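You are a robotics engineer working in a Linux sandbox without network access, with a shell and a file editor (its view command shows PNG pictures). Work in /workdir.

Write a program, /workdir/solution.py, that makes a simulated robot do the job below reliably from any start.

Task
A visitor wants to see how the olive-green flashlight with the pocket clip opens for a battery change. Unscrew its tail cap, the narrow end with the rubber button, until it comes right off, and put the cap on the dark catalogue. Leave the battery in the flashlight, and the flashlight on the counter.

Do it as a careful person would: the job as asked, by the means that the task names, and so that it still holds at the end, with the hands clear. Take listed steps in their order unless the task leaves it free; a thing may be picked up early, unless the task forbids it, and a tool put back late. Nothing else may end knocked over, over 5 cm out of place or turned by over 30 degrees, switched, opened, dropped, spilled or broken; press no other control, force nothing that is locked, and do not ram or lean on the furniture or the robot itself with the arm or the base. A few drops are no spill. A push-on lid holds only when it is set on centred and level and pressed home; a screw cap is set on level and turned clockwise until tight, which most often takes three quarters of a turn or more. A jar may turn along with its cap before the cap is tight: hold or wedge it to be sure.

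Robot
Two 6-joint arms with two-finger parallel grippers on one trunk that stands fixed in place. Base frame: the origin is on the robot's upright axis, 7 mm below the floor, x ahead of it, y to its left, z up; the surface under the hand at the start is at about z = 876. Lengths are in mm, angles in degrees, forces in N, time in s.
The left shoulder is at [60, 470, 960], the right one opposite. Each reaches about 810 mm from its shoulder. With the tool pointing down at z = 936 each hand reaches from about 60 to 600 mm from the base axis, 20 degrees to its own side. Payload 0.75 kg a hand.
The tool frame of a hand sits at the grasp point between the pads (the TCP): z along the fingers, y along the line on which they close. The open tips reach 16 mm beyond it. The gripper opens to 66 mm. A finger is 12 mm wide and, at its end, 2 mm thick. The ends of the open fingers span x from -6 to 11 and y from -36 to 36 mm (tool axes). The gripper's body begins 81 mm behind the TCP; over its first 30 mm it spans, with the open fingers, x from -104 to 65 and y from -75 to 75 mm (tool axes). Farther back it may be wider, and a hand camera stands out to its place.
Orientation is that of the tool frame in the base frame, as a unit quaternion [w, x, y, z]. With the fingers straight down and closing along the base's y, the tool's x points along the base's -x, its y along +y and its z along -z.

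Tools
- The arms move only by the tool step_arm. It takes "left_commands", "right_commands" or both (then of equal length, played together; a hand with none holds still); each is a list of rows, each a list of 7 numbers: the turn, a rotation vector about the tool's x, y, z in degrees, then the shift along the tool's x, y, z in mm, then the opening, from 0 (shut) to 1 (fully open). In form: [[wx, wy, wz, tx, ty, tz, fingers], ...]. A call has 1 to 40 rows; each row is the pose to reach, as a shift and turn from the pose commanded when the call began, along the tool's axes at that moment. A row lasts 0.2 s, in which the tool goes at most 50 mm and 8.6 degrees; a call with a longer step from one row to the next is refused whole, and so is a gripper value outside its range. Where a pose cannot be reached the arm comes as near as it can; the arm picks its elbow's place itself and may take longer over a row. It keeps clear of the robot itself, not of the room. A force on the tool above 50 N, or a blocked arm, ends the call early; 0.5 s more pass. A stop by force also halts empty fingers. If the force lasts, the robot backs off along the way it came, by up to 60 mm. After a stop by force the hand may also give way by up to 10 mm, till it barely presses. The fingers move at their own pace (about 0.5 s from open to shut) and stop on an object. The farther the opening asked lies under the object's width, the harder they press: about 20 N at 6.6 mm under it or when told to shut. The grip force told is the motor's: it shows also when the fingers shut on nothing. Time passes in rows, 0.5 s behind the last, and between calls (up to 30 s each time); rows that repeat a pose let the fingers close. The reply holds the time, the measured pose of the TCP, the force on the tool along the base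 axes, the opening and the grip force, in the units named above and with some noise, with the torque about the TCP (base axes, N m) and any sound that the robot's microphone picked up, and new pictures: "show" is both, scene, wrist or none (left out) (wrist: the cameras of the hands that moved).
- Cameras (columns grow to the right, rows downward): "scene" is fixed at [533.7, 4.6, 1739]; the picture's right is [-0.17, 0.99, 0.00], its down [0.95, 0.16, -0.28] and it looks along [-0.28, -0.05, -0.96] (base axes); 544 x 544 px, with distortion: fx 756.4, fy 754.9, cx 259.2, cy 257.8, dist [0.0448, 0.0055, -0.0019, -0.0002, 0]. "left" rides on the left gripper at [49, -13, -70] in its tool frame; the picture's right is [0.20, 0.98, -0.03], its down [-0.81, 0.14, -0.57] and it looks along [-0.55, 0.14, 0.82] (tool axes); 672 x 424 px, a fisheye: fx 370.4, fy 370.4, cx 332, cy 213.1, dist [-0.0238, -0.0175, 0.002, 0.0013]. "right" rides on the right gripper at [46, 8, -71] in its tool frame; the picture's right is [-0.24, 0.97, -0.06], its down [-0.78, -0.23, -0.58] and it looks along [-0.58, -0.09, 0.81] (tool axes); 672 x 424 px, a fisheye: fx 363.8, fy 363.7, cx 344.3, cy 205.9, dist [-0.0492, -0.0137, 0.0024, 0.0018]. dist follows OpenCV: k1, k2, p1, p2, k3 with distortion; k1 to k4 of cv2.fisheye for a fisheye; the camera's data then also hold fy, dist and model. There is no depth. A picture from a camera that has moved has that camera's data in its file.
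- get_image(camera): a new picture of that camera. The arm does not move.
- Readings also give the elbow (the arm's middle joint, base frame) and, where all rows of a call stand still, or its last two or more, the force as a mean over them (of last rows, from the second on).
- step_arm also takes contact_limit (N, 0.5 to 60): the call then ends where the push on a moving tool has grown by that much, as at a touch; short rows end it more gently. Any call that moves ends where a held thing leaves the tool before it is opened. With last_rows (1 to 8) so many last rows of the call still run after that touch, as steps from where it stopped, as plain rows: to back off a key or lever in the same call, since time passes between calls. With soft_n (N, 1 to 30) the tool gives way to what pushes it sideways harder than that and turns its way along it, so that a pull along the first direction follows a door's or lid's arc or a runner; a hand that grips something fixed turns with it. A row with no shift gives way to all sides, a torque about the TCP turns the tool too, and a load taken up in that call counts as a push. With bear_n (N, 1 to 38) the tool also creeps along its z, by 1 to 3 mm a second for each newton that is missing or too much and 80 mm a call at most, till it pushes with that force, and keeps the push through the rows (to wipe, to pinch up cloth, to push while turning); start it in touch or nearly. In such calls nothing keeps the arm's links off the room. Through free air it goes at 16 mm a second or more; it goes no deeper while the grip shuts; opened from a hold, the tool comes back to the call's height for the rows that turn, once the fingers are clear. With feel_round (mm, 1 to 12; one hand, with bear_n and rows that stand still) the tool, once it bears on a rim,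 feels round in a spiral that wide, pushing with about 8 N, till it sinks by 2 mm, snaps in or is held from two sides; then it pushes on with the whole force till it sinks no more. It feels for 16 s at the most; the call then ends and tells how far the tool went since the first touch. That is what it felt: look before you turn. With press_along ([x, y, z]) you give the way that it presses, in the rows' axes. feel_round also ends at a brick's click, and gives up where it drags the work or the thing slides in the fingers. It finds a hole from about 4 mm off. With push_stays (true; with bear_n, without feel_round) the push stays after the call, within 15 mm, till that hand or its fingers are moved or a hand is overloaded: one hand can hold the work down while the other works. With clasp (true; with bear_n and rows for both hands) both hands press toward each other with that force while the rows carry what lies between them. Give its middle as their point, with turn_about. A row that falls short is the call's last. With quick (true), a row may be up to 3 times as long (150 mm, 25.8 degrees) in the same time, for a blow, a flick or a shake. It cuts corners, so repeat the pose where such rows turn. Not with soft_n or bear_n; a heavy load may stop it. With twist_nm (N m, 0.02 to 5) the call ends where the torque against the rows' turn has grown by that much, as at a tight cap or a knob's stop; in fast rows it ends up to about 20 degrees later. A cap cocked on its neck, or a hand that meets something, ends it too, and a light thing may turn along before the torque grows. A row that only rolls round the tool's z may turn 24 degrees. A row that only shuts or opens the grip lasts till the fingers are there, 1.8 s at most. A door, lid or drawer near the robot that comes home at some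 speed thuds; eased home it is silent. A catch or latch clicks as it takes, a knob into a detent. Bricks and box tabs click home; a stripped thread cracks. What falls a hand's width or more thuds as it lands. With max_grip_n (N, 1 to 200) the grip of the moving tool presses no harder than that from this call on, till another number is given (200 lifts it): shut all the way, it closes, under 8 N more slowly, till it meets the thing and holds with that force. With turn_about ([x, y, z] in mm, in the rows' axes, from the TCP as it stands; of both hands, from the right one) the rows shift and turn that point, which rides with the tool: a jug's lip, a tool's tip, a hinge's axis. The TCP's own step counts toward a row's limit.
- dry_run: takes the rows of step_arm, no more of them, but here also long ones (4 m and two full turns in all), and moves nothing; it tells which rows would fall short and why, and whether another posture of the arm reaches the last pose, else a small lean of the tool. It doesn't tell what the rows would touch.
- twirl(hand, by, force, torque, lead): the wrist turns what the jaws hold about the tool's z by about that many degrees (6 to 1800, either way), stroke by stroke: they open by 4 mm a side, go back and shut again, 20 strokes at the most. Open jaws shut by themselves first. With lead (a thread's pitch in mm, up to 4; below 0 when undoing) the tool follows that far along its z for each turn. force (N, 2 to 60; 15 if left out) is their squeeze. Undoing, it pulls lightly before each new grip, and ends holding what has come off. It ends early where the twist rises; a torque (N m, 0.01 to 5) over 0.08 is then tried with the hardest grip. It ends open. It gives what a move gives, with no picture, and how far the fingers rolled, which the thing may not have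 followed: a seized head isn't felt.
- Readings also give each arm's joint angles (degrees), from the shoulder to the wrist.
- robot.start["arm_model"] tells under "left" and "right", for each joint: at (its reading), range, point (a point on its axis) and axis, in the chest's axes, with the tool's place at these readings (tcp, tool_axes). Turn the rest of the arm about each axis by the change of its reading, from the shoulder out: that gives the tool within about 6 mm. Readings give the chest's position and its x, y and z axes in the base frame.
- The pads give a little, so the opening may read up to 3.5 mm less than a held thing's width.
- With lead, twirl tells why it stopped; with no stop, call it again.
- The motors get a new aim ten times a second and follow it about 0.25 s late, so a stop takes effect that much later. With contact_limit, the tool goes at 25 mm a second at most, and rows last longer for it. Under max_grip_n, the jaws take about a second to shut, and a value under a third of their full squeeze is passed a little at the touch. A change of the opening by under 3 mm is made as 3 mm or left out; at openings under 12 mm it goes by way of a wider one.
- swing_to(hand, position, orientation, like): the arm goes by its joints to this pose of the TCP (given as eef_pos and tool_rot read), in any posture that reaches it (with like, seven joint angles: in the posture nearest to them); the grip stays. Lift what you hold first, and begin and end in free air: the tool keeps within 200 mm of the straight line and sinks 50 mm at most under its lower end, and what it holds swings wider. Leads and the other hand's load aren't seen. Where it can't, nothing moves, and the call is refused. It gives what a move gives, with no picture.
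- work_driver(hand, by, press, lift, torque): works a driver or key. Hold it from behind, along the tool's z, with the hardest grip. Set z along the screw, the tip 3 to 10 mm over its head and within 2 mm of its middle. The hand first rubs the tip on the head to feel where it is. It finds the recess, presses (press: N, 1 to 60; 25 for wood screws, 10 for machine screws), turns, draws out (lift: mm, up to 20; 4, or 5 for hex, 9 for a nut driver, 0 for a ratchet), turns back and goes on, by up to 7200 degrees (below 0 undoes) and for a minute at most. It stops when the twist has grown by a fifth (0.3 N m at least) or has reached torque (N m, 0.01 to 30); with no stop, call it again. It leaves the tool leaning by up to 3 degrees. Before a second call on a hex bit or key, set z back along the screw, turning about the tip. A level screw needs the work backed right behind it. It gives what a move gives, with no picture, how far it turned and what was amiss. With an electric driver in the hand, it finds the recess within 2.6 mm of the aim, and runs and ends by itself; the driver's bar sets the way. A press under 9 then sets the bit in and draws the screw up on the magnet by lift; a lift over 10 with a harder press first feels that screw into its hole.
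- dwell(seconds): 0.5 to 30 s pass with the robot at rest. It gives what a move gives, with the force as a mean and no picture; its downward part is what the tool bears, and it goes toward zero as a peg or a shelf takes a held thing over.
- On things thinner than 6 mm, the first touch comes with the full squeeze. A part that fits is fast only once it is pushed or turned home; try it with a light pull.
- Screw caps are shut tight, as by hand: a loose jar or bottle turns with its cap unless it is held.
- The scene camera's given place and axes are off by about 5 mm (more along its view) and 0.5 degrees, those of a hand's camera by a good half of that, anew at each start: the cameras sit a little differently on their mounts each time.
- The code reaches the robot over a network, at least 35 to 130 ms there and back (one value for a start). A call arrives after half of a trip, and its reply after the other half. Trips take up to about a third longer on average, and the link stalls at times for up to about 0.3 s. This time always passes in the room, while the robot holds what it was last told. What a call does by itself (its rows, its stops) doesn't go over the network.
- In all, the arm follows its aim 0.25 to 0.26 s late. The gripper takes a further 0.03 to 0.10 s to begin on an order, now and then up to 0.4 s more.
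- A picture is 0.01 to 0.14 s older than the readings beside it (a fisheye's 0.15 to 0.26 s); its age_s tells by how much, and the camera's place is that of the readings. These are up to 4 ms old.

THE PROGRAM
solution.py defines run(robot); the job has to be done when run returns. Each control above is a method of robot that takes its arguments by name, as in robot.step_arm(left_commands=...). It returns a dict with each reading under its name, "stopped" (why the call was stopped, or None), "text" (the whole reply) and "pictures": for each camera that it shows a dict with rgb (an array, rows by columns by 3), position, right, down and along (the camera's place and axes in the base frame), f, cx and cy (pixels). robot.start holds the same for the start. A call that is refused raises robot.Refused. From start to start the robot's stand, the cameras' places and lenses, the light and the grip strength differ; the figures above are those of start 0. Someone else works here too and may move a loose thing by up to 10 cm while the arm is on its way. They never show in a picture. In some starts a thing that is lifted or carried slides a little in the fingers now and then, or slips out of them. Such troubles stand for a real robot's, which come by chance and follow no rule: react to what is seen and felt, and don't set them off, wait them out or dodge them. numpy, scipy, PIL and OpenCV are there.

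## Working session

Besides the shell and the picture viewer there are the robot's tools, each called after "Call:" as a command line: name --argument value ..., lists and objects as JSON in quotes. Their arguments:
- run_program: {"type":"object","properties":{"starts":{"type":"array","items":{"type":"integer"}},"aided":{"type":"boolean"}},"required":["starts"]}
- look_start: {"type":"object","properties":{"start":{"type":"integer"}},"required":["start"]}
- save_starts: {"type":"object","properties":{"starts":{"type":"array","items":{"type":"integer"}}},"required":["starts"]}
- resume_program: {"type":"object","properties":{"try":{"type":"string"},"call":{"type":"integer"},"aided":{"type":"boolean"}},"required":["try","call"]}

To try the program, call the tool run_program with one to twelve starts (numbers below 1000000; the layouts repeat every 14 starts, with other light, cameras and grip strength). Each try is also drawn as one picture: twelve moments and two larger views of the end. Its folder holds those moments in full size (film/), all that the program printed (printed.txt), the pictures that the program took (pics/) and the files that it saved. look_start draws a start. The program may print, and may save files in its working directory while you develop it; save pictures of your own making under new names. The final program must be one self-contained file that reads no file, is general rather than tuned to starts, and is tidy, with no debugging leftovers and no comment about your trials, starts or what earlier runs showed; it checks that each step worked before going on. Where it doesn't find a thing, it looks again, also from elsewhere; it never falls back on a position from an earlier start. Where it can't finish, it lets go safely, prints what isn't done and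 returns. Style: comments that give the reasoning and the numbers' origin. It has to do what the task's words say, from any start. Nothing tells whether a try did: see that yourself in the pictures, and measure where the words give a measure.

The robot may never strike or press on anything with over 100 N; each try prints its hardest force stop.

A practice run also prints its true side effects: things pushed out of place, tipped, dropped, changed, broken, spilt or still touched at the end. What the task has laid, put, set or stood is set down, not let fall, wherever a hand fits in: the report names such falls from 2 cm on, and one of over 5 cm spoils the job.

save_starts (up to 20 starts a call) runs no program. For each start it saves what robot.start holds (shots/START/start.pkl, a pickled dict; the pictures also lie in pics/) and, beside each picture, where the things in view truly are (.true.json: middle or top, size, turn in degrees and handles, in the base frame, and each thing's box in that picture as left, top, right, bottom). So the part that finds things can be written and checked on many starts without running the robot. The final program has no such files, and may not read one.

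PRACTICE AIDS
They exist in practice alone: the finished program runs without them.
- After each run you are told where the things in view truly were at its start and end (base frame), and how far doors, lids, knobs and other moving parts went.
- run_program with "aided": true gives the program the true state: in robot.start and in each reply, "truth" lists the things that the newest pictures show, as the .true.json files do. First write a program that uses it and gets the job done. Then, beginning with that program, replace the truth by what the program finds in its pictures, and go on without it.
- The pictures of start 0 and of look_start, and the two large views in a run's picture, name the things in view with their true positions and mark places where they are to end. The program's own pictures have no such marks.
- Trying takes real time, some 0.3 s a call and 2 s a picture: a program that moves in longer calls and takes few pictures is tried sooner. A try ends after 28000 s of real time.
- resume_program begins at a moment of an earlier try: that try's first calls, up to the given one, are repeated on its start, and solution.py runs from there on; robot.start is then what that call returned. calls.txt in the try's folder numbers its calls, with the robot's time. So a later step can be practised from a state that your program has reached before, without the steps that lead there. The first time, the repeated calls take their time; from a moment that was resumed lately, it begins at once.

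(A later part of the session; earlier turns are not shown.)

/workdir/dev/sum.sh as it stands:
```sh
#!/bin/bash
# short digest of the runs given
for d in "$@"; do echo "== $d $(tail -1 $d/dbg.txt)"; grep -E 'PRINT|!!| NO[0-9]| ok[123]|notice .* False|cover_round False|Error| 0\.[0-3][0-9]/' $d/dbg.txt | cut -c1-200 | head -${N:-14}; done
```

```bash
cd /workdir && cat parts/00_head.py parts/60_job.py
```

```text
"""Unscrews the olive flashlight's tail cap and puts it on the dark catalogue.

The flashlight stands on its lens. Its cap is tight, so one hand has to hold it
while the other turns, but on the counter often only one hand reaches it. Hence:

1. Both arms look round for the flashlight and the catalogue.
2. The worker, the hand that reaches both, lifts the flashlight and gives it to the
   other hand, which holds it by its head, tail up so that the battery stays in.
3. The worker turns the cap, stroke by stroke, till a light pull shows it is free.
4. It sets the cap down on the catalogue, by touch.
5. It takes the flashlight back and stands it where it stood.
6. It looks at both parts, and fetches again what isn't where it belongs.

The arms' readings are off by more than the fingers have room round the flashlight.
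So pictures steer every grip, and a filter learns from them how far off the readings are.
"""

# ---------------------------------------------------------------- looking and handling

class Workplace:
    """The two arms, what is known of the counter, and ways to look at and handle things."""

    def __init__(self, robot):
        self.scene = Camera(robot, "scene")
        self.arms = left, right = Arm(robot, "left"), Arm(robot, "right")
        left.other, right.other = right, left
        self.estimate = Estimate(self.arms)
        self.overviews = []                 # pictures that show the surroundings
        self.catalogue = None               # its outline

    @property
    def length(self):
        return self.estimate.length

    @property
    def body(self):
        return self.estimate.body

    @property
    def cap(self):
        return self.estimate.cap

    @property
    def home(self):
        """Where the flashlight stood on the counter."""
        return self.estimate.home.pose.p

    def located(self, picture):
        return self.estimate.locate(picture) if isinstance(picture, View) else picture

    def planner(self, spare=0):
        """A planner for things as they are known now; spare raises the counter."""
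        # No bottle stands on the catalogue or on the robot; what seems to do so is something else, farther off.
        bottles = [place for place in bottle_places(map(self.located, self.overviews), self.home[2], self.length)
                   if depth_in(self.catalogue, [place])[0] < 0
                   and all(norm(place - arm.shoulder[:2]) > 170 for arm in self.arms)]
        clearings = [(self.home, 90)]
        if self.catalogue is not None:
            clearings.append((self.catalogue.mean(0), 110))
        return Planner(self.estimate, self.home[2] + spare, clearings, bottles)

    def go(self, arm, goal, spare=0):
        """Takes the arm round all that is in the way to a posture or a tool pose."""
        q = arm.joints_for(goal) if isinstance(goal, Pose) else goal
        arm.follow(self.planner(spare).route(arm, q), 30 if arm.holds else 40)

    def park(self, arm):
        """Raises the arm on its own side, out of the other one's way."""
        if np.abs(arm.joints - RAISED)[1:5].max() > 8:
            self.go(arm, np.r_[np.clip(arm.joints[0], -30, 20), RAISED[1:]])

    def sweep(self, arm, waists):
        """Pictures of the counter from high up, with the camera rolled to the top."""
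        views = []
        arm.follow(np.linspace(arm.joints, np.r_[arm.joints[0], RAISED[1:]], 20)[1:], 40)
        for waist in waists:
            arm.follow(np.linspace(arm.joints, np.r_[waist, RAISED[1:5], 160], 20)[1:], 40)
            views.append(View(arm))
        return views

    def view_of(self, arm, point, distance, spare=0):
        self.go(arm, self.planner(spare).lookout(arm, point, distance), spare)
        self.overviews.append(View(arm))
        return self.overviews[-1]

    def views_round(self, arms, point):
        """Views of a point and then of ever more of the counter round it, taken as needed."""
        for distance in (240, 380):
            for arm in arms:
                yield self.view_of(arm, point, distance)
                if arm.other in arms:
                    self.park(arm)
        for aside in rot_z([0, 90, 180, 270]) @ [170, 0, 0]:
            yield self.view_of(arms[0], point + aside, 300)

    def notice(self, thing, view, unsure=8):
        """Finds a thing that no hand holds: where it was, or else anywhere in the view."""
        if not thing.lost and self.estimate.look(thing, view):
            return True
        levels = self.home[2] + 4 + np.linspace(-unsure, unsure, 5)
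        found = [each for lying in (False, True)
                 for each in spot(self.located(view), self.length, thing.profile, levels, lying)]
        if thing is self.cap:
            # Any short piece of the flashlight looks much like the cap, so the
            # line of sight has to pass its axis by more than the head's radius.
            axis = self.body.pose.at(column(np.linspace(0, RIM * self.length, 12)) * UP) - view.pose.p
            found = [each for each in found
                     if each.support > 0.5 and norm(across(axis, unit(each.centre - view.pose.p))).min() > 20]
        if not found:
            return False
        # Of two that fit alike, the one nearer to where the thing was is taken.
        best = max(found, key=lambda each: each.quality - norm(each.centre - self.estimate.centre(thing)) / 1500)
        self.estimate.place(thing, best.pose, [30, 30, unsure], 5)
        return self.estimate.take_in(thing, best)

    def search(self, thing, arm):
        """Looks for a thing from ever other places, with each hand that is free."""
        free = [each for each in (arm, arm.other) if not each.holds]
        if not any(self.notice(thing, view) for view in self.views_round(free, self.estimate.centre(thing))):
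            raise Trouble(f"the {thing.name} is nowhere to be seen")

    def make_sure(self, thing, arm):
        """One view can mistake which way a fallen thing lies, so it is found afresh till two views agree."""
        for distance in (170, 220, 140):
            axis, thing.lost = thing.pose.z, True
            seen = self.notice(thing, self.view_of(arm, self.estimate.centre(thing), distance))
            if seen and angle_between(axis, thing.pose.z) < 30:
                return
        self.search(thing, arm)

    def look(self, arm, thing):
        return self.estimate.look(thing, View(arm))

    def trace_catalogue(self, camera, since=0):
        """Its outline by the overviews from this one on; the camera's own and newest go first."""
        pictures = sorted(self.overviews[since:][::-1], key=lambda picture: picture.camera is not camera)
        return catalogue_outline(map(self.located, pictures), np.r_[self.home[:2], self.catalogue_top()],
                                 self.length, self.catalogue)

    def find_catalogue(self, arms):
        """Looks till a new view shows some of the catalogue, and all views together most of it."""
        since, found = len(self.overviews), False
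        near = self.home if self.catalogue is None else np.r_[self.catalogue.mean(0), self.home[2]]
        for view in self.views_round(arms, near):
            if self.trace_catalogue(view.camera, since) is not None:
                found, self.catalogue = True, self.trace_catalogue(view.camera)
                if cover_share(self.catalogue, self.length) > MOST:
                    break
        if not found:
            raise Trouble("the dark catalogue was not found")

    def catalogue_top(self):
        return self.home[2] + CATALOGUE_THICKNESS * self.length

    def look_rolled(self, arm, thing, rolls):
        """Looks with the hand rolled by each of these angles that it has room for."""
        here, planner, seen = arm.joints, self.planner(), False
        for roll in rolls:
            swept = np.linspace(here, here + [0, 0, 0, 0, 0, arm.sign * roll], 8)
            if arm.leeway(swept).min() > 0 and planner.gaps(planner.balls(arm, swept), planner.others(arm)).min() > 10:
                arm.follow(swept[-1:], 40, learn=False)
                seen |= self.look(arm, thing)
        arm.roll_to(arm.sign * here[5])
        return seen

    def close_in(self, arm, thing, grip, rolls=(), backs=(STAND_OFF, 28), within=1.2):
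        """Brings the open fingers round the thing, steering by pictures from so many mm
        back. Views with the hand rolled tell how the camera sits against the fingers."""
        def steer(back, within):
            nonlocal seen
            if thing.holder:
                seen = self.look(arm, thing) or seen or self.look_rolled(arm, thing, (-70, 70))
            else:
                # Someone may move a loose thing at any time, so only the newest view counts.
                seen = self.look(arm, thing)
            if not seen:
                raise Trouble(f"the {thing.name} is not where it was")
            arm.reach((thing.pose @ grip).backed(back), within=within)

        seen = False
        if thing.holder and arm.leeway(arm.joints_for((thing.pose @ grip).backed(column([0, backs[0]])))).min() < 2:
            self.go(thing.holder, self.planner().offer(thing, grip, backs[0]))
        self.go(arm, (thing.pose @ grip).backed(backs[0]))
        if not thing.holder:
            steer(backs[0], 5)
        if rolls:
            seen = self.look_rolled(arm, thing, rolls)
        for back in backs[1:]:
            steer(back, 3)
        steer(0, within)

    def shut_on(self, arm, thing):
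        """The parts are 0.15 to 0.21 lengths wide; the pads give by up to 3.5 mm."""
        arm.fingers(0)
        if not 0.122 * self.length < arm.width < 0.26 * self.length:
            raise Trouble(f"the {arm.side} hand shut to {arm.width:.0f} mm, which doesn't fit the {thing.name}")
        self.estimate.loosen(thing, 1, 1)
        self.estimate.gripped(arm, thing)

    def let_go(self, arm):
        arm.relax()
        arm.fingers(max(AJAR, arm.opening * FULL_OPENING))
        arm.retreat(-arm.tool.z * STAND_OFF, 15)
        arm.fingers(FULL_OPENING)

    def hover(self, thing, landing):
        """Takes a held thing over the place that landing() chooses; gives the tool pose
        that sets it down, and a view. If it has swung in the fingers, the choice is made anew."""
        arm = thing.holder
        for _ in range(3):
            planned = landing()[0]
            there = planned @ thing.local
            self.go(arm, planned.shifted(UP * LIFT))
            view = View(arm)
            self.estimate.look(thing, view)
            tool = there @ thing.local.inverse()
            if angle_between(tool.z, planned.z) < SWING:
                return tool, view
        raise Trouble(f"the {thing.name} keeps swinging in the fingers")

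    def set_down(self, thing, tool):
        """Lowers in small steps till the hand no longer follows them, lets go,
        and sees where the thing has come to rest."""
        arm = thing.holder
        arm.reach(tool.shifted(UP * 24), within=2.5)
        arm.slide(tool.shifted(UP * 12), 5)
        heights = [np.inf, np.inf, arm.tool.p[2]]
        while heights[-1] > tool.p[2] - 25:
            arm.creep(UP * -2.5)
            heights.append(arm.tool.p[2])
            # 5 mm of lost way is a push of about 10 N with these soft joints.
            if heights[-4] - heights[-1] < 2.5:
                break
        else:
            arm.retreat(UP * STAND_OFF)
            raise Trouble(f"the {thing.name} met nothing to stand on")
        self.estimate.hand_over(thing, None)
        self.estimate.loosen(thing, 2, 3)
        # What is let go at a slant rocks or rolls before it rests.
        thing.fallen, thing.lost = False, angle_between(thing.pose.z, UP) > 13
        self.let_go(arm)
        if not self.notice(thing, View(arm)):
            self.search(thing, arm)


# ---------------------------------------------------------------- the job

class Job(Workplace):
    """The steps. The worker is the hand that fetches the flashlight, turns the cap
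    and puts both down; the other one holds the flashlight meanwhile."""

    def __init__(self, robot):
        super().__init__(robot)
        self.worker = None
        self.offering = None                # the posture in which the other arm holds the flashlight
        self.handled = False                # a hand has had the flashlight
        self.upset = False                  # the last step ended in a mishap
        self.checked = False                # both parts were seen after they were last handled
        self.battery_seen = False

    # ------------------------------------------------------------ choices

    def turning_grip(self):
        """The finger tips, 16 mm long, end 3.5 mm short of the cap's rim."""
        return grip_pose(RIM * self.length + 19.5, 0, 0)

    def fetching_grip(self, arm):
        """A fallen flashlight can be stood again only by a hand that leans toward its tail.
        While the cap is on any lean will do, for the flashlight changes hands before that."""
        if self.body.upright:
            return self.planner().grip(arm, self.body.pose, TUBE_GRIP * self.length)
        leans = np.arange(30, 76 if self.cap.local else 140, 5)
        return self.planner().low_grip(arm, self.body.pose, 0.65 * self.length, leans, most=75)

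    def cap_foot(self, up=UP):
        """The cap is as wide as it is high, so its middle is as high whichever side is up."""
        return Pose(self.estimate.middle(self.cap), align(UP, up)).backed((1 - RIM) / 2 * self.length)

    def cap_places(self):
        """Places well inside the catalogue's outline, and a cost for being near its edge."""
        low, high = self.catalogue.min(0), self.catalogue.max(0)
        grid = np.mgrid[low[0]:high[0]:14, low[1]:high[1]:14].reshape(2, -1).T
        depth = depth_in(self.catalogue, grid)
        keep = depth >= min(32, depth.max())
        return np.c_[grid[keep], np.full(keep.sum(), self.catalogue_top())], ((depth.max() - depth[keep]) / 30) ** 2

    def cap_landing(self, arm, local, choices=None):
        """From a tilt of 24 degrees the squat cap still rocks onto its rim. A hand that
        can't stand it up lays it down as it hangs, so that it can be taken anew."""
        planner, choices = self.planner(), choices or self.cap_places()
        stood, laid = (planner.landing(arm, local @ self.cap_foot(up), *choices, np.arange(-24, 25, 6))
                       for up in (UP, -local.R[2]))
        return laid if stood[1] > 3 * EASY and laid[1] < 2 * EASY else stood

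    def laying_grip(self):
        """A leaning grip on the cap, by which the worker reaches the catalogue's middle."""
        places, costs = self.cap_places()
        there = Pose(places[np.argmin(costs)]) @ self.cap_foot().inverse()
        return self.planner().grip(self.worker, there, RIM * self.length + 18)[0]

    def worker_for(self, grip):
        """The hand that best reaches both the flashlight and the catalogue."""
        def cost(arm):
            lay = 0 if self.catalogue is None else self.cap_landing(arm, self.turning_grip().inverse())[1]
< truncated lines 305-328 >
...ing in sorted(found, key=votes, reverse=True)[:3]):
                return
        raise Trouble("the olive flashlight was not found")

    def confirm(self, sighting, found):
        """Takes a closer look at a sighting. The counter's height is at first
        as unsure as the flashlight's size, so the arm keeps farther off."""
        self.estimate = Estimate(self.arms)
        self.estimate.place(self.body, Pose(sighting.pose.p), 50, 0.1)
        for each in sorted(found, key=lambda each: -each.support):
            if isinstance(each.picture, View) and each.support > 0.6:
                self.estimate.take_in(self.body, each)
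        self.estimate.mark_home()
        self.catalogue = self.trace_catalogue(sighting.picture.camera)
        arm = self.worker_for(self.fetching_grip)
        if self.notice(self.body, self.view_of(arm, self.estimate.centre(self.body), 330, spare=50), unsure=40):
            self.worker = arm
            self.estimate.mark_home()
        return self.worker is not None

    def note_home(self):
        """Till the robot takes the flashlight, its place is wherever it has been stood."""
        if self.body.upright and not self.handled:
            self.estimate.mark_home()

    def fetch(self):
        """Picks up the flashlight, once it is known which hand reaches the catalogue too."""
        body = self.body
        self.checked = False
        if cover_share(self.catalogue, self.length) < MOST / 2:
            self.find_catalogue([self.worker])
        for _ in range(2):
            looker = self.worker
            self.search(body, looker)
            if not body.upright:
                self.make_sure(body, looker)
            self.note_home()
            self.worker = self.worker_for(self.fetching_grip)
            self.park(self.worker.other)
            if self.worker is looker:
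                break
        self.pick_up(self.worker, body, self.fetching_grip(self.worker)[0])
        # After a slide of 18 mm the pads have nothing but the cap or the neck.
        if body.upright and body.local.inverse().p[2] > TUBE_GRIP * self.length + 18:
            self.stand()
            raise Trouble("the flashlight slid too far in the fingers to be carried")
        # By now the hand's camera is known well, and with it what its pictures show.
        if (outline := self.trace_catalogue(self.worker.camera)) is not None:
            self.catalogue = outline

    def pick_up(self, arm, thing, grip):
        """Close to the counter the fingers are only ajar, so that a slight tilt doesn't ground one."""
        arm.fingers(FULL_OPENING if thing is self.body and thing.upright else AJAR)
        self.close_in(arm, thing, grip, rolls=(-60, 60))
        self.note_home()
        self.handled = True
        self.shut_on(arm, thing)
        self.estimate.hand_over(thing, arm)
        arm.retreat(UP * LIFT)
        self.look(arm, thing)

    def pass_on(self):
        """Gives the flashlight to the other hand, at a place that both reach."""
        worker, helper, body = self.worker, self.worker.other, self.body
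        self.park(helper)
        # If the flashlight swings in the fingers on the way, the place is chosen anew.
        for _ in range(3):
            pose, grip = self.planner().meeting(worker, body, self.home)
            self.go(worker, pose @ body.local.inverse())
            self.look(worker, body)
            if angle_between(body.pose.z, pose.z) < SWING:
                break
        self.close_in(helper, body, grip, rolls=(-80, 80), backs=(FAR_OFF, STAND_OFF, 28), within=2.5)
        self.change_hands(helper)

    def change_hands(self, taker):
        """The giver lets go only when the taker's opening shows that it has the flashlight."""
        self.shut_on(taker, self.body)
        self.estimate.hand_over(self.body, taker)
        self.let_go(taker.other)
        self.estimate.loosen(self.body, 1, 1)
        self.look(taker.other, self.body)

    def cap_gives(self):
        """Pulls by 9 mm. A free cap follows; one on its thread follows by under 1 mm."""
        worker, start = self.worker, self.worker.tool

        def height():
            return self.body.pose.inverse().at(worker.tool.p)[2]

        before = height()
        worker.slide(start.shifted(9 * self.body.pose.z), 5, learn=False)
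        return height() - before > 4

    def unscrew(self):
        """Turns the cap counter-clockwise till it is free, and lifts it off the battery."""
        worker, body, cap = self.worker, self.body, self.cap
        grip = self.turning_grip()
        grip = grip.rolled(ROLL - worker.sign * worker.joints_for(body.pose @ grip)[5])
        self.close_in(worker, body, grip, rolls=(-240, -120))
        # Nine strokes make seven turns, more than any thread of this length has.
        for _ in range(9):
            self.shut_on(worker, body)
            in_hand = worker.tool.inverse() @ body.pose
            worker.roll_to(-ROLL)
            seated = worker.tool
            if self.cap_gives():
                break
            worker.slide(seated, 5, learn=False)
            worker.relax()
            worker.fingers(AJAR)
            worker.roll_to(ROLL)
            self.look(worker, body)
            worker.reach(body.pose @ grip)
        else:
            raise Trouble("the cap is still on after seven turns")
        if self.cap_landing(worker, in_hand)[1] > EASY:
            # Pointing down, the hand doesn't reach the catalogue. So the loose cap
            # rests over the battery while the hand takes it anew, at a slant.
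            worker.slide(seated, 5, learn=False)
            self.let_go(worker)
            self.close_in(worker, body, self.planner().grip_like(worker, body.pose, self.laying_grip()))
            self.shut_on(worker, body)
            in_hand = worker.tool.inverse() @ body.pose
            if not self.cap_gives():
                raise Trouble("the cap has caught on its thread again")
        body.profile, self.offering = OPEN, worker.other.joints
        self.estimate.place(cap, in_hand, 1.5, 2, holder=worker)
        # Slowly at first, for the battery reaches 12 mm into the cap.
        worker.retreat(body.pose.z * 18, 5)
        worker.retreat(body.pose.z * 38)
        self.look(worker, body)

    def lay_cap(self):
        """Sets the cap on the catalogue. If the other arm is in the way, its waist
        first turns out by 35 degrees, which takes its hand 30 cm aside."""
        cap, arm = self.cap, self.cap.holder
        if arm.other.holds and self.planner().elbow_room(arm, self.cap_landing(arm, cap.local)[0]) < 50:
            self.go(arm.other, self.planner().posture_near(arm.other, self.offering - [35, 0, 0, 0, 0, 0]))
        # If the cover doesn't show under the hand, the catalogue is sought anew.
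        # If it then still doesn't show, that is put down to glare on its gloss.
        for _ in range(2):
            self.find_catalogue([arm])
            self.estimate.look(cap, self.overviews[-1])
            tool, view = self.hover(cap, lambda: self.cap_landing(arm, cap.local))
            if cover_round(view, np.r_[tool.p[:2], self.catalogue_top()]):
                break
        self.set_down(cap, tool)

    def take_back(self):
        """The grip is one with which the worker can stand the flashlight as it stood."""
        worker, helper, body = self.worker, self.worker.other, self.body
        if self.offering is not None and norm(helper.joints - self.offering) > 10:
            self.park(worker)
            self.go(helper, self.offering)
        grip = self.planner().grip(worker, Pose(self.home), TUBE_GRIP * self.length)[0]
        self.close_in(worker, body, self.planner().grip_like(worker, body.pose, grip))
        self.change_hands(worker)
        self.look(worker, body)

    def counter_places(self):
        """Places on the bare counter within 4 cm of the flashlight's, and their costs."""
        aside = np.r_[[[0, 0, 0]], *(rot_z(np.arange(0, 360, 30)) @ [radius, 0, 0] for radius in (20, 38))]
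        places = self.home + aside
        room = -depth_in(self.catalogue, places) - 18
        if self.cap.local and not self.cap.holder:
            room = np.minimum(room, norm((places - self.estimate.centre(self.cap))[:, :2]) - 30)
        return places, norm(aside) / 10 + 10 * pinch(column(room), 15)

    def stand(self):
        """Stands the flashlight in its place, turned as it was. Only a grip that can't stand it lays it down."""
        body, arm = self.body, self.body.holder

        def landing():
            return self.planner().landing(arm, body.local, *self.counter_places(), (0, -90, 90), spin_cost=EASY)

        self.park(arm.other)
        self.set_down(body, self.hover(body, landing)[0])

    def check(self):
        """Looks at both parts from above, and at the battery and the catalogue."""
        worker, since = self.worker, len(self.overviews)
        self.search(self.body, worker)
        self.battery_seen = battery_shows(self.located(self.overviews[-1]), self.body.pose, self.length)
        self.search(self.cap, worker)
        # More views are taken while glare leaves in doubt what the cap stands on.
        centre = self.estimate.centre(self.cap)
        for _ in itertools.chain([None], self.views_round([worker], centre)):
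            seen = self.trace_catalogue(worker.camera, since)
            if depth_in(seen, [centre])[0] > CAP_MARGIN or cover_share(seen, self.length) > MOST:
                self.catalogue = self.trace_catalogue(worker.camera)
                break
        self.checked = True

    def body_is_back(self):
        """The task lets nothing end more than 5 cm out of place."""
        return self.body.settled and norm((self.body.pose.p - self.home)[:2]) < 50

    def cap_is_laid(self):
        return self.cap.settled and depth_in(self.catalogue, [self.estimate.centre(self.cap)])[0] > CAP_MARGIN

    def fetch_cap(self):
        """Picks up a cap that has fallen, has tipped over or is not on the catalogue."""
        cap = self.cap

        def grip(arm):
            leans = LEANS if cap.upright else np.arange(50, 151, 5)
            return self.planner().low_grip(arm, cap.pose, self.estimate.middle(cap)[2], leans, most=65)

        self.checked = False
        arm = self.worker_for(grip)
        self.park(arm.other)
        self.make_sure(cap, arm)
        if not self.cap_is_laid():
            self.pick_up(arm, cap, grip(arm)[0])

    def withdraw(self):
        for arm in self.arms:
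            if self.worker and not arm.holds:
                self.park(arm)

    def recover(self):
        """After a mishap: notes what the hands still hold, and frees the rest."""
        body, cap = self.body, self.cap
        for arm in self.arms:
            arm.fingers(arm.opening * FULL_OPENING)
        slid_off = cap.holder and not cap.holder.holds and norm(cap.pose.p - body.pose.p) < 40
        for thing in (cap, body):
            if thing.holder and not thing.holder.holds:
                other = thing.holder.other
                if thing is body and other.holds and other is not cap.holder:
                    self.estimate.hand_over(body, other)
                else:
                    self.estimate.lose(thing, self.home[2])
        for arm in self.arms:
            near = any(thing.local and norm(self.estimate.centre(thing) - arm.tool.p) < 110 for thing in (body, cap))
            if arm not in (body.holder, cap.holder) and (near or arm.opening < 1):
                self.let_go(arm)
        # Fingers that lost the cap right at the flashlight may have slid off it, with the cap still on.
        if slid_off and not battery_shows(self.located(View(self.worker)), body.pose, self.length):
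            cap.local, body.profile = None, WHOLE

    # ------------------------------------------------------------ their order

    def next_step(self):
        """What is to be done next follows from where the parts are, also after a mishap."""
        body, cap = self.body, self.cap
        if not self.worker:
            return self.survey
        if not cap.local:
            return {None: self.fetch, self.worker: self.pass_on}.get(body.holder, self.unscrew)
        if cap.holder:
            return self.lay_cap
        if body.holder:
            return self.stand if body.holder is self.worker else self.take_back
        if not self.checked:
            return self.check
        if not self.body_is_back():
            return self.fetch
        return None if self.cap_is_laid() else self.fetch_cap

    def next_way_out(self):
        """The steps that empty the hands when the job can't be finished."""
        if self.cap.holder:
            return self.put_cap_aside
        if self.body.holder:
            return self.stand if self.body.holder is self.worker else self.take_back
        return None

    def put_cap_aside(self):
        """Sets the cap on the free counter round the flashlight's place."""
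        arm = self.cap.holder
        places = self.home + rot_z(np.arange(0, 360, 30)) @ [55, 0, 0]
        tool = self.cap_landing(arm, self.cap.local, (places, np.zeros(len(places))))[0]
        self.go(arm, tool.shifted(UP * LIFT))
        self.set_down(self.cap, tool)

    def work(self, next_step, most):
        """Does step after step, so many at the most, and tells whether none is left.
        It carries on after a mishap, unless that is the fifth in a row."""
        mishaps = 0
        for _ in range(most):
            try:
                if self.upset:
                    self.recover()
                    self.upset = False
                step = next_step()
                if not step:
                    self.withdraw()
                    return True
                step()
                mishaps = 0
            except Trouble as trouble:
                print(f"Mishap: {trouble}.")
                self.upset, mishaps = True, mishaps + 1
                if mishaps == 5:
                    break
        return False

    def left_undone(self):
        if not self.worker:
            return ["the flashlight was not found"]
        faults = {"the cap is still on": not self.cap.local,
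                  "the cap does not stand on the catalogue": not self.cap_is_laid(),
                  "the flashlight does not stand in its place": not self.body_is_back(),
                  "the battery was not seen in the flashlight": self.checked and not self.battery_seen,
                  "a hand found no safe place to let go": any(arm.holds for arm in self.arms)}
        return [fault for fault, holds in faults.items() if holds]


def run(robot):
    job = Job(robot)
    # The job takes nine steps when nothing goes wrong, and emptying the hands four.
    if not job.work(job.next_step, most=24):
        job.work(job.next_way_out, most=7)
    undone = job.left_undone()
    print("Not done: " + "; ".join(undone) + "." if undone else "Done.")
```

Call:
run_program --starts '[5006,38,123456,700001,700002,700003,700005,700008]' --aided true

```text
start 5006: the program ran to its end; ended at 324 s after 159 calls; force stops 0; side effects: none; picture: runs/036_start5006/film.png
truly, at the start (base frame, mm): slim clip flashlight middle [155.0, -844.0, 1045.0], turned -101.0 degrees; finch flashlight tail switch middle [155.0, -844.0, 1133.0], slid to -0.0 (shut 0.0, open 3.0); tail cap middle [155.0, -844.0, 1118.0], turned -101.0 degrees; bound catalogue middle [-43.0, -813.0, 989.0], turned -176.0 degrees; tumbler middle [234.0, -666.0, 1032.0], turned 144.0 degrees; spec card middle [159.0, -1094.0, 1023.0], turned -173.0 degrees; spec card middle [-25.0, -1125.0, 1023.0], turned -172.0 degrees
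truly, at the end (base frame, mm): slim clip flashlight middle [155.0, -842.0, 1045.0], turned -122.0 degrees; tumbler middle [234.0, -666.0, 1032.0], turned 144.0 degrees; battery middle [155.0, -841.0, 1085.0], turned -123.0 degrees
truly, parts that move: finch flashlight tail switch slides from 0 (shut) to 3 (open) mm: -0 at the start, -0 to -0 on the way, -0 at the end; finch flashlight pocket clip turns from 0 (shut) to 6 (open) degrees: -0 at the start, -0 to -0 on the way, -0 at the end; wren flashlight tail switch slides from 0 (shut) to 3 (open) mm: -0 at the start, -0 to -0 on the way, -0 at the end; flashlights drawer slides from 0 (shut) to 399 (open) mm: 0 at the start, 0 to 0 on the way, 0 at the end; stoat flashlight tail switch slides from 0 (shut) to 3 (open) mm: -0 at the start, -0 to -0 on the way, -0 at the end
Done.

start 38: the program ran to its end; ended at 345 s after 172 calls; force stops 0; side effects: none; picture: runs/036_start38/film.png
truly, at the start (base frame, mm): slim clip flashlight middle [498.0, 46.0, 925.0], turned -8.0 degrees; finch flashlight tail switch middle [498.0, 46.0, 1003.0], slid to -0.0 (shut 0.0, open 2.0); tail cap middle [498.0, 46.0, 990.0], turned -8.0 degrees; finch flashlight pocket clip middle [497.0, 34.0, 951.0], turned to -0.0 degrees (shut 0.0, open 6.0); bound catalogue middle [469.0, -130.0, 876.0], turned -86.0 degrees; lid middle [654.0, 127.0, 1065.0], turned 115.0 degrees; water bottle middle [654.0, 127.0, 970.0], turned 115.0 degrees; lid middle [655.0, -311.0, 1065.0], turned 60.0 degrees
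truly, at the end (base frame, mm): slim clip flashlight middle [502.0, 44.0, 925.0], turned -5.0 degrees
truly, parts that move: finch flashlight tail switch slides from 0 (shut) to 2 (open) mm: -0 at the start, -0 to -0 on the way, -0 at the end; finch flashlight pocket clip turns from 0 (shut) to 6 (open) degrees: -0 at the start, -0 to -0 on the way, -0 at the end; wren flashlight tail switch slides from 0 (shut) to 2 (open) mm: -0 at the start, -0 to -0 on the way, -0 at the end
Done.

start 123456: the program ran to its end; ended at 331 s after 166 calls; force stops 0; side effects: none; picture: runs/036_start123456/film.png
truly, at the start (base frame, mm): slim clip flashlight middle [421.0, 761.0, 1055.0], turned 60.0 degrees
truly, at the end (base frame, mm): slim clip flashlight middle [417.0, 760.0, 1055.0], turned 71.0 degrees; lid middle [271.0, 856.0, 1218.0], turned -69.0 degrees; battery middle [417.0, 759.0, 1096.0], turned 75.0 degrees; finch flashlight pocket clip middle [431.0, 755.0, 1086.0], turned to -0.0 degrees (shut 0.0, open 6.0); finch flashlight tail switch middle [530.0, 596.0, 1031.0], slid to -0.0 (shut 0.0, open 3.0); water bottle middle [271.0, 856.0, 1108.0], turned -69.0 degrees; tail cap middle [530.0, 596.0, 1016.0], turned 90.0 degrees
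truly, parts that move: finch flashlight tail switch slides from 0 (shut) to 3 (open) mm: -0 at the start, -0 to -0 on the way, -0 at the end; finch flashlight pocket clip turns from 0 (shut) to 6 (open) degrees: -0 at the start, -0 to -0 on the way, -0 at the end; wren flashlight tail switch slides from 0 (shut) to 3 (open) mm: -0 at the start, -0 to -0 on the way, -0 at the end; flashlights drawer slides from 0 (shut) to 407 (open) mm: 0 at the start, 0 to 0 on the way, 0 at the end
Done.

start 700001: the program ran to its end; ended at 341 s after 175 calls; force stops 0; side effects: none; picture: runs/036_start700001/film.png
truly, at the start (base frame, mm): slim clip flashlight middle [578.0, 30.0, 921.0], turned 9.0 degrees; finch flashlight tail switch middle [578.0, 30.0, 1000.0], slid to -0.0 (shut 0.0, open 2.0); tail cap middle [578.0, 30.0, 987.0], turned 9.0 degrees; bound catalogue middle [536.0, -143.0, 871.0], turned -87.0 degrees; finch flashlight pocket clip middle [580.0, 17.0, 948.0], turned to -0.0 degrees (shut 0.0, open 6.0); lid middle [586.0, -335.0, 1063.0], turned -152.0 degrees; water bottle middle [586.0, -335.0, 967.0], turned -152.0 degrees
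truly, at the end (base frame, mm): slim clip flashlight middle [578.0, 28.0, 921.0], turned 19.0 degrees; lid middle [586.0, -335.0, 1063.0], turned -152.0 degrees
truly, parts that move: finch flashlight tail switch slides from 0 (shut) to 2 (open) mm: -0 at the start, -0 to -0 on the way, -0 at the end; finch flashlight pocket clip turns from 0 (shut) to 6 (open) degrees: -0 at the start, -0 to -0 on the way, -0 at the end; wren flashlight tail switch slides from 0 (shut) to 2 (open) mm: -0 at the start, -0 to -0 on the way, -0 at the end; tester contact arm turns from 0 (shut) to 100 (open) degrees: -0 at the start, -0 to -0 on the way, -0 at the end; kite flashlight pocket clip turns from 0 (shut) to 6 (open) degrees: -0 at the start, -0 to -0 on the way, -0 at the end; vole flashlight tail switch slides from 0 (shut) to 2 (open) mm: -0 at the start, -0 to -0 on the way, -0 at the end
Done.

start 700002: the program ran to its end; ended at 310 s after 161 calls; force stops 0; side effects: none; picture: runs/036_start700002/film.png
truly, at the start (base frame, mm): slim clip flashlight middle [118.0, 836.0, 1024.0], turned 82.0 degrees; lid middle [-37.0, 815.0, 1182.0], turned 130.0 degrees; finch flashlight tail switch middle [118.0, 836.0, 1112.0], slid to -0.0 (shut 0.0, open 3.0); tail cap middle [118.0, 836.0, 1097.0], turned 82.0 degrees; water bottle middle [-37.0, 815.0, 1075.0], turned 130.0 degrees; finch flashlight pocket clip middle [132.0, 834.0, 1054.0], turned to -0.0 degrees (shut 0.0, open 6.0); bound catalogue middle [286.0, 776.0, 969.0], turned -6.0 degrees; spec card middle [140.0, 1088.0, 1002.0], turned -4.0 degrees; spec card middle [-40.0, 1107.0, 1002.0], turned -5.0 degrees; slim fluted flashlight middle [139.0, 1156.0, 1063.0],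 turned -4.0 degrees
truly, at the end (base frame, mm): slim clip flashlight middle [118.0, 836.0, 1024.0], turned 85.0 degrees; finch flashlight tail switch middle [285.0, 762.0, 1001.0], slid to -0.0 (shut 0.0, open 3.0); tail cap middle [285.0, 762.0, 986.0], turned 114.0 degrees; battery middle [119.0, 835.0, 1064.0], turned 88.0 degrees; finch flashlight pocket clip middle [132.0, 835.0, 1054.0], turned to -0.0 degrees (shut 0.0, open 6.0)
truly, parts that move: finch flashlight tail switch slides from 0 (shut) to 3 (open) mm: -0 at the start, -0 to -0 on the way, -0 at the end; finch flashlight pocket clip turns from 0 (shut) to 6 (open) degrees: -0 at the start, -0 to -0 on the way, -0 at the end; wren flashlight tail switch slides from 0 (shut) to 3 (open) mm: -0 at the start, -0 to -0 on the way, -0 at the end; stoat flashlight tail switch slides from 0 (shut) to 3 (open) mm: -0 at the start, -0 to -0 on the way, -0 at the end
Done.

start 700003: the program ran to its end; ended at 374 s after 183 calls; force stops 0; side effects: none; picture: runs/036_start700003/film.png
truly, at the start (base frame, mm): slim clip flashlight middle [598.0, 116.0, 1050.0], turned -8.0 degrees; lid middle [620.0, 293.0, 1212.0], turned 159.0 degrees; water bottle middle [620.0, 293.0, 1102.0], turned 159.0 degrees; battery tester middle [663.0, -611.0, 1038.0], turned -50.0 degrees; tester contact arm middle [704.0, -577.0, 1131.0], turned to -0.0 degrees (shut 0.0, open 100.0)
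truly, at the end (base frame, mm): slim clip flashlight middle [582.0, 128.0, 1050.0], turned -14.0 degrees; lid middle [620.0, 293.0, 1212.0], turned 159.0 degrees; water bottle middle [620.0, 293.0, 1102.0], turned 159.0 degrees
truly, parts that move: tester contact arm turns from 0 (shut) to 100 (open) degrees: -0 at the start, -0 to -0 on the way, -0 at the end; finch flashlight tail switch slides from 0 (shut) to 3 (open) mm: -0 at the start, -0 to -0 on the way, -0 at the end; finch flashlight pocket clip turns from 0 (shut) to 6 (open) degrees: -0 at the start, -0 to -0 on the way, -0 at the end; wren flashlight tail switch slides from 0 (shut) to 3 (open) mm: -0 at the start, -0 to -0 on the way, -0 at the end; heron flashlight tail switch slides from 0 (shut) to 3 (open) mm: -0 at the start, -0 to -0 on the way, -0 at the end; vole flashlight tail switch slides from 0 (shut) to 3 (open) mm: -0 at the start, -0 to -0 on the way, -0 at the end
Done.

start 700005: the program ran to its end; ended at 329 s after 165 calls; force stops 0; side effects: none; picture: runs/036_start700005/film.png
truly, at the start (base frame, mm): slim clip flashlight middle [147.0, -842.0, 1050.0], turned -77.0 degrees; finch flashlight tail switch middle [147.0, -842.0, 1140.0], slid to -0.0 (shut 0.0, open 3.0); tail cap middle [147.0, -842.0, 1125.0], turned -77.0 degrees; finch flashlight pocket clip middle [133.0, -846.0, 1080.0], turned to -0.0 degrees (shut 0.0, open 6.0); lid middle [277.0, -779.0, 1212.0], turned 12.0 degrees; lid middle [267.0, -645.0, 1212.0], turned 127.0 degrees; water bottle middle [277.0, -779.0, 1102.0], turned 12.0 degrees; water bottle middle [267.0, -645.0, 1102.0], turned 127.0 degrees; bound catalogue middle [-49.0, -829.0, 994.0], turned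 -174.0 degrees; tumbler middle [-292.0, -789.0, 1037.0], turned -79.0 degrees; spec card middle [163.0, -1109.0, 1028.0], turned -172.0 degrees
truly, at the end (base frame, mm): slim clip flashlight middle [149.0, -839.0, 1050.0], turned -66.0 degrees; lid middle [267.0, -645.0, 1212.0], turned 127.0 degrees; lid middle [277.0, -779.0, 1212.0], turned 12.0 degrees; water bottle middle [267.0, -645.0, 1102.0], turned 127.0 degrees; water bottle middle [277.0, -779.0, 1102.0], turned 12.0 degrees; battery middle [149.0, -839.0, 1091.0], turned -64.0 degrees; finch flashlight pocket clip middle [136.0, -845.0, 1080.0], turned to -0.0 degrees (shut 0.0, open 6.0)
truly, parts that move: finch flashlight tail switch slides from 0 (shut) to 3 (open) mm: -0 at the start, -0 to -0 on the way, -0 at the end; finch flashlight pocket clip turns from 0 (shut) to 6 (open) degrees: -0 at the start, -0 to -0 on the way, -0 at the end; wren flashlight tail switch slides from 0 (shut) to 3 (open) mm: -0 at the start, -0 to -0 on the way, -0 at the end
Done.

start 700008: the program ran to its end; ended at 337 s after 169 calls; force stops 0; side effects: none; picture: runs/036_start700008/film.png
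truly, at the start (base frame, mm): slim clip flashlight middle [155.0, -844.0, 1045.0], turned -101.0 degrees; finch flashlight tail switch middle [155.0, -844.0, 1133.0], slid to -0.0 (shut 0.0, open 3.0); tail cap middle [155.0, -844.0, 1118.0], turned -101.0 degrees; finch flashlight pocket clip middle [141.0, -842.0, 1075.0], turned to -0.0 degrees (shut 0.0, open 6.0); bound catalogue middle [-43.0, -813.0, 989.0], turned -176.0 degrees; tumbler middle [234.0, -666.0, 1032.0], turned 144.0 degrees; spec card middle [159.0, -1094.0, 1023.0], turned -173.0 degrees; spec card middle [-25.0, -1125.0, 1023.0], turned -172.0 degrees
truly, at the end (base frame, mm): slim clip flashlight middle [159.0, -842.0, 1045.0], turned -102.0 degrees; tumbler middle [234.0, -666.0, 1032.0], turned 144.0 degrees; battery middle [158.0, -841.0, 1085.0], turned -101.0 degrees; finch flashlight pocket clip middle [145.0, -839.0, 1075.0], turned to -0.0 degrees (shut 0.0, open 6.0)
truly, parts that move: finch flashlight tail switch slides from 0 (shut) to 3 (open) mm: -0 at the start, -0 to -0 on the way, -0 at the end; finch flashlight pocket clip turns from 0 (shut) to 6 (open) degrees: -0 at the start, -0 to -0 on the way, -0 at the end; wren flashlight tail switch slides from 0 (shut) to 3 (open) mm: -0 at the start, -0 to -0 on the way, -0 at the end; flashlights drawer slides from 0 (shut) to 399 (open) mm: 0 at the start, 0 to 0 on the way, 0 at the end; stoat flashlight tail switch slides from 0 (shut) to 3 (open) mm: -0 at the start, -0 to -0 on the way, -0 at the end
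Done.
```

```bash
cd /workdir && dev/sum.sh runs/036_* && head -3 runs/036_start38/dbg.txt && cat dev/ends.py && cat dev/verify.py
```

```text
== runs/036_start123456 [166 330s] real 499 cpu 34
[46 87s]   see#8 l fla NO0 0.59/0.26 inn [0 0 0 0 0] L 148.8 tilt 32 err [8 -3 -1] 33
[61 118s]   see#13 r fla ok0 0.38/0.48 inn [1 -1 1 0 0] L 148.0 tilt 33 err [8 0 1] 33
[68 128s]   see#14 l fla ok1 0.63/0.54 inn [-1 2 2 0 0] L 148.4 tilt 33 err [8 1 1] 32
[166 330s] PRINT Done.
== runs/036_start38 [172 345s] real 515 cpu 40
[49 89s]   see#8 r fla NO0 0.16/0.34 inn [0 0 -1 0 0] L 126.5 tilt 1 err [10 -2 36] 1
[51 94s]   see#9 r fla NO0 0.18/0.35 inn [-1 0 -1 0 -1] L 126.5 tilt 21 err [0 -11 34] 21
[72 133s]   see#15 r fla ok3 0.73/0.55 inn [8 2 -27 8 -2] L 127.2 tilt 26 err [8 5 -2] 20
[136 288s]   see#26 r fla ok3 0.76/0.62 inn [-1 -4 -5 1 -1] L 127.1 tilt 20 err [6 1 -3] 24
[172 345s] PRINT Done.
== runs/036_start5006 [159 324s] real 472 cpu 32
[159 324s] PRINT Done.
== runs/036_start700001 [175 341s] real 510 cpu 32
[50 92s]   see#8 r fla ok2 0.64/0.65 inn [-3 8 4 -3 1] L 131.9 tilt 20 err [-9 5 1] 21
[59 112s]   see#12 l fla ok0 0.39/0.57 inn [1 0 0 1 -1] L 131.6 tilt 22 err [-5 1 4] 21
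[66 121s]   see#13 r fla ok1 0.63/0.69 inn [0 -4 -2 2 1] L 131.9 tilt 21 err [-2 -1 2] 21
[175 341s] PRINT Done.
== runs/036_start700002 [161 310s] real 471 cpu 32
[56 108s]   see#11 r fla ok2 0.83/0.65 inn [-3 1 3 3 1] L 144.0 tilt 30 err [3 2 8] 28
[161 310s] PRINT Done.
== runs/036_start700003 [183 374s] real 551 cpu 39
[55 107s]   see#11 r fla ok2 0.76/0.81 inn [2 -6 -2 0 1] L 148.1 tilt 33 err [-3 -2 -2] 33
[114 246s]   see#22 l fla ok1 0.54/0.60 inn [0 2 0 0 0] L 147.7 tilt 33 err [-2 -2 -3] 33
[149 315s]   see#27 l fla ok2 0.63/0.76 inn [1 2 5 -2 -5] L 149.1 tilt 34 err [2 -3 -3] 33
[183 374s] PRINT Done.
== runs/036_start700005 [165 328s] real 501 cpu 34
[113 246s]   see#23 r cap ok3 0.64/0.72 inn [3 2 -4 -10 -4] L 145.8 tilt 0 err [1 -7 -6] 13
[165 328s] PRINT Done.
== runs/036_start700008 [169 337s] real 503 cpu 33
[50 93s]   see#8 r fla NO0 0.21/0.52 inn [-1 1 0 -1 0] L 146.0 tilt 30 err [-4 1 0] 30
[75 150s]   see#17 r fla ok0 0.33/0.96 inn [0 1 0 0 -1] L 144.7 tilt 31 err [-5 -2 2] 30
[78 154s]   see#18 r fla NO0 0.29/0.97 inn [0 1 1 -1 -1] L 144.7 tilt 31 err [-5 -2 2] 30
[93 189s]   see#19 r fla NO0 0.26/0.98 inn [0 0 1 0 0] L 144.7 tilt 31 err [-4 -1 3] 30
[103 216s]   see#20 r fla NO0 0.26/0.94 inn [0 1 2 -2 -2] L 144.7 tilt 31 err [-5 -1 3] 31
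[146 295s]   see#28 r fla ok1 0.54/0.68 inn [0 0 0 1 0] L 145.0 tilt 32 err [-3 0 2] 31
[169 337s] PRINT Done.
[0 0s] event ('drop', 'pass_on', 65, 1)
[2 2s] SURVEY
[21 34s] CONFIRM
import sys,glob
from PIL import Image,ImageDraw
R=sys.argv[1:];W=400
M=Image.new('RGB',(W*3,W*((len(R)+2)//3)))
for i,r in enumerate(R):
    im=Image.open(sorted(glob.glob(r+'/film/*'))[-1]).convert('RGB');w,h=im.size;im=im.crop(((w-h)//2,0,(w+h)//2,h)).resize((W,W),Image.LANCZOS)
    if max(im.size)<W: im=im.resize((W,W*im.size[1]//im.size[0]),Image.LANCZOS)
    ImageDraw.Draw(im).text((4,4),r.split('_')[-1],fill='yellow');M.paste(im,(i%3*W,i//3*W))
M.save('/workdir/dev/m0.png')
import sys,pickle,numpy as np
for r in sys.argv[1:]:
    T={};L=pickle.load(open(r+'/log.pkl','rb'))
    others=[t['centre'] for l in L for t in l[1].get('truth',[]) if 'flashlight' in t['name'] and 'finch' not in t['name'] and 'clip' not in t['name']]
    for tag,d,_ in L:
        for t in d.get('truth',[]):
            if t['name'] in('tail cap','battery') and others and np.linalg.norm(np.subtract(others,t['centre']),axis=1).min()<110: continue
            T[t['name']]=t
    if not T: print(r,'no truth');continue
    b,c,k,a=(T.get(n) for n in('slim clip flashlight','tail cap','bound catalogue','battery'))
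    d=np.subtract(c['centre'],k['centre']);y=np.radians(k['yaw']);u=np.abs([d[0]*np.cos(y)+d[1]*np.sin(y),-d[0]*np.sin(y)+d[1]*np.cos(y)])
    print(r,'cap inside by',round((np.array(k['size'][:2])/2-u).min()),'foot-top',c['foot_top_z'][0]-k['foot_top_z'][1],'tilt',c['tilt'],'| body tilt',b['tilt'],'battery',a and np.subtract(a['centre'],b['centre']))
```

```bash
cd /workdir && python dev/verify.py runs/036_* && grep -n -E "DROP|PASS_ON|UNSCREW|fingers|see#(7|8|9|1[0-6]) " runs/036_start38/dbg.txt | head -30 | cut -c1-170
```

```text
runs/036_start123456 cap inside by 75 foot-top 0.0 tilt 0 | body tilt 0 battery [ 0. -1. 41.]
runs/036_start38 cap inside by 71 foot-top 0.0 tilt 0 | body tilt 0 battery [ 0. -1. 35.]
runs/036_start5006 cap inside by 77 foot-top 0.0 tilt 0 | body tilt 0 battery [ 0.  1. 40.]
runs/036_start700001 cap inside by 53 foot-top 0.0 tilt 0 | body tilt 0 battery [ 0.  0. 36.]
runs/036_start700002 cap inside by 79 foot-top 0.0 tilt 0 | body tilt 0 battery [ 1. -1. 40.]
runs/036_start700003 cap inside by 71 foot-top 0.0 tilt 0 | body tilt 0 battery [-1.  0. 40.]
runs/036_start700005 cap inside by 74 foot-top 0.0 tilt 0 | body tilt 0 battery [ 0.  0. 41.]
runs/036_start700008 cap inside by 78 foot-top 0.0 tilt 0 | body tilt 0 battery [-1.  1. 40.]
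26:[26 51s]   fingers r 66 -> 65.9 F [0.1 0.9 5]
36:[43 80s]   fingers r 0 -> 19.2 F [-4.7 -4.3 -3.2]
37:[45 83s]   see#7 r fla ok0 0.58/0.59 inn [1 -1 -1 0 0] L 126.5 tilt 1 err [9 -2 -2] 1
39:[45 83s] PASS_ON
41:[46 86s] ** DROP [500.4 43.2 1002.6] [0.1 0.8 -0.6]
43:[49 89s]   see#8 r fla NO0 0.16/0.34 inn [0 0 -1 0 0] L 126.5 tilt 1 err [10 -2 36] 1
46:[51 94s]   see#9 r fla NO0 0.18/0.35 inn [-1 0 -1 0 -1] L 126.5 tilt 21 err [0 -11 34] 21
48:[54 106s]   see#10 l fla ok0 0.87/0.91 inn [10 17 -24 2 -1] L 127.6 tilt 21 err [5 -5 24] 21
49:[56 111s]   see#11 l fla ok0 0.64/0.80 inn [-8 6 0 -1 -1] L 127.3 tilt 20 err [2 0 25] 20
50:[58 115s]   see#12 l fla ok0 0.65/0.80 inn [1 1 0 1 -1] L 127.4 tilt 20 err [3 0 25] 20
52:[63 121s]   see#13 l fla ok0 0.55/0.71 inn [1 -1 1 1 0] L 127.4 tilt 20 err [3 -1 25] 20
54:[65 124s]   see#14 l fla ok0 0.50/0.63 inn [0 0 0 -1 0] L 127.2 tilt 20 err [3 -1 25] 20
56:[67 127s]   fingers l 0 -> 23.4 F [-9.9 9.9 0.4]
57:[69 129s]   fingers r 44 -> 44.2 F [0.1 0.3 -5.1]
58:[71 133s]   fingers r 66 -> 65.9 F [-1.7 -0.2 -2.2]
59:[72 133s]   see#15 r fla ok3 0.73/0.55 inn [8 2 -27 8 -2] L 127.2 tilt 26 err [8 5 -2] 20
60:[72 133s] UNSCREW
62:[75 149s]   see#16 r fla ok0 0.88/0.69 inn [2 -6 -1 -7 2] L 127.2 tilt 20 err [7 1 -4] 20
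68:[86 168s]   fingers r 0 -> 21.4 F [14.3 17.5 9.9]
69:[91 184s]   fingers r 44 -> 44.5 F [-1.9 -2 -2.5]
72:[95 195s]   fingers r 0 -> 21.8 F [-7 -8.7 -2.5]
73:[100 210s]   fingers r 44 -> 43.8 F [7.4 8.9 9]
76:[105 222s]   fingers r 0 -> 21.4 F [6.4 8 1.5]
104:[129 269s]   fingers r 44 -> 44.5 F [-2 -1.7 -0.8]
105:[131 273s]   fingers r 66 -> 65.9 F [5.5 3.7 -5.2]
117:[146 301s]   fingers r 0 -> 19.8 F [10.7 8.1 0]
118:[148 304s]   fingers l 44 -> 44.2 F [1.1 -1.1 -0.1]
119:[150 307s]   fingers l 66 -> 65.9 F [4.4 -4.1 -5.6]
132:[164 329s]   fingers r 44 -> 43.8 F [-9.8 -8.4 -3.7]
133:[166 334s]   fingers r 66 -> 65.6 F [-6.2 -3.8 -2.9]
```

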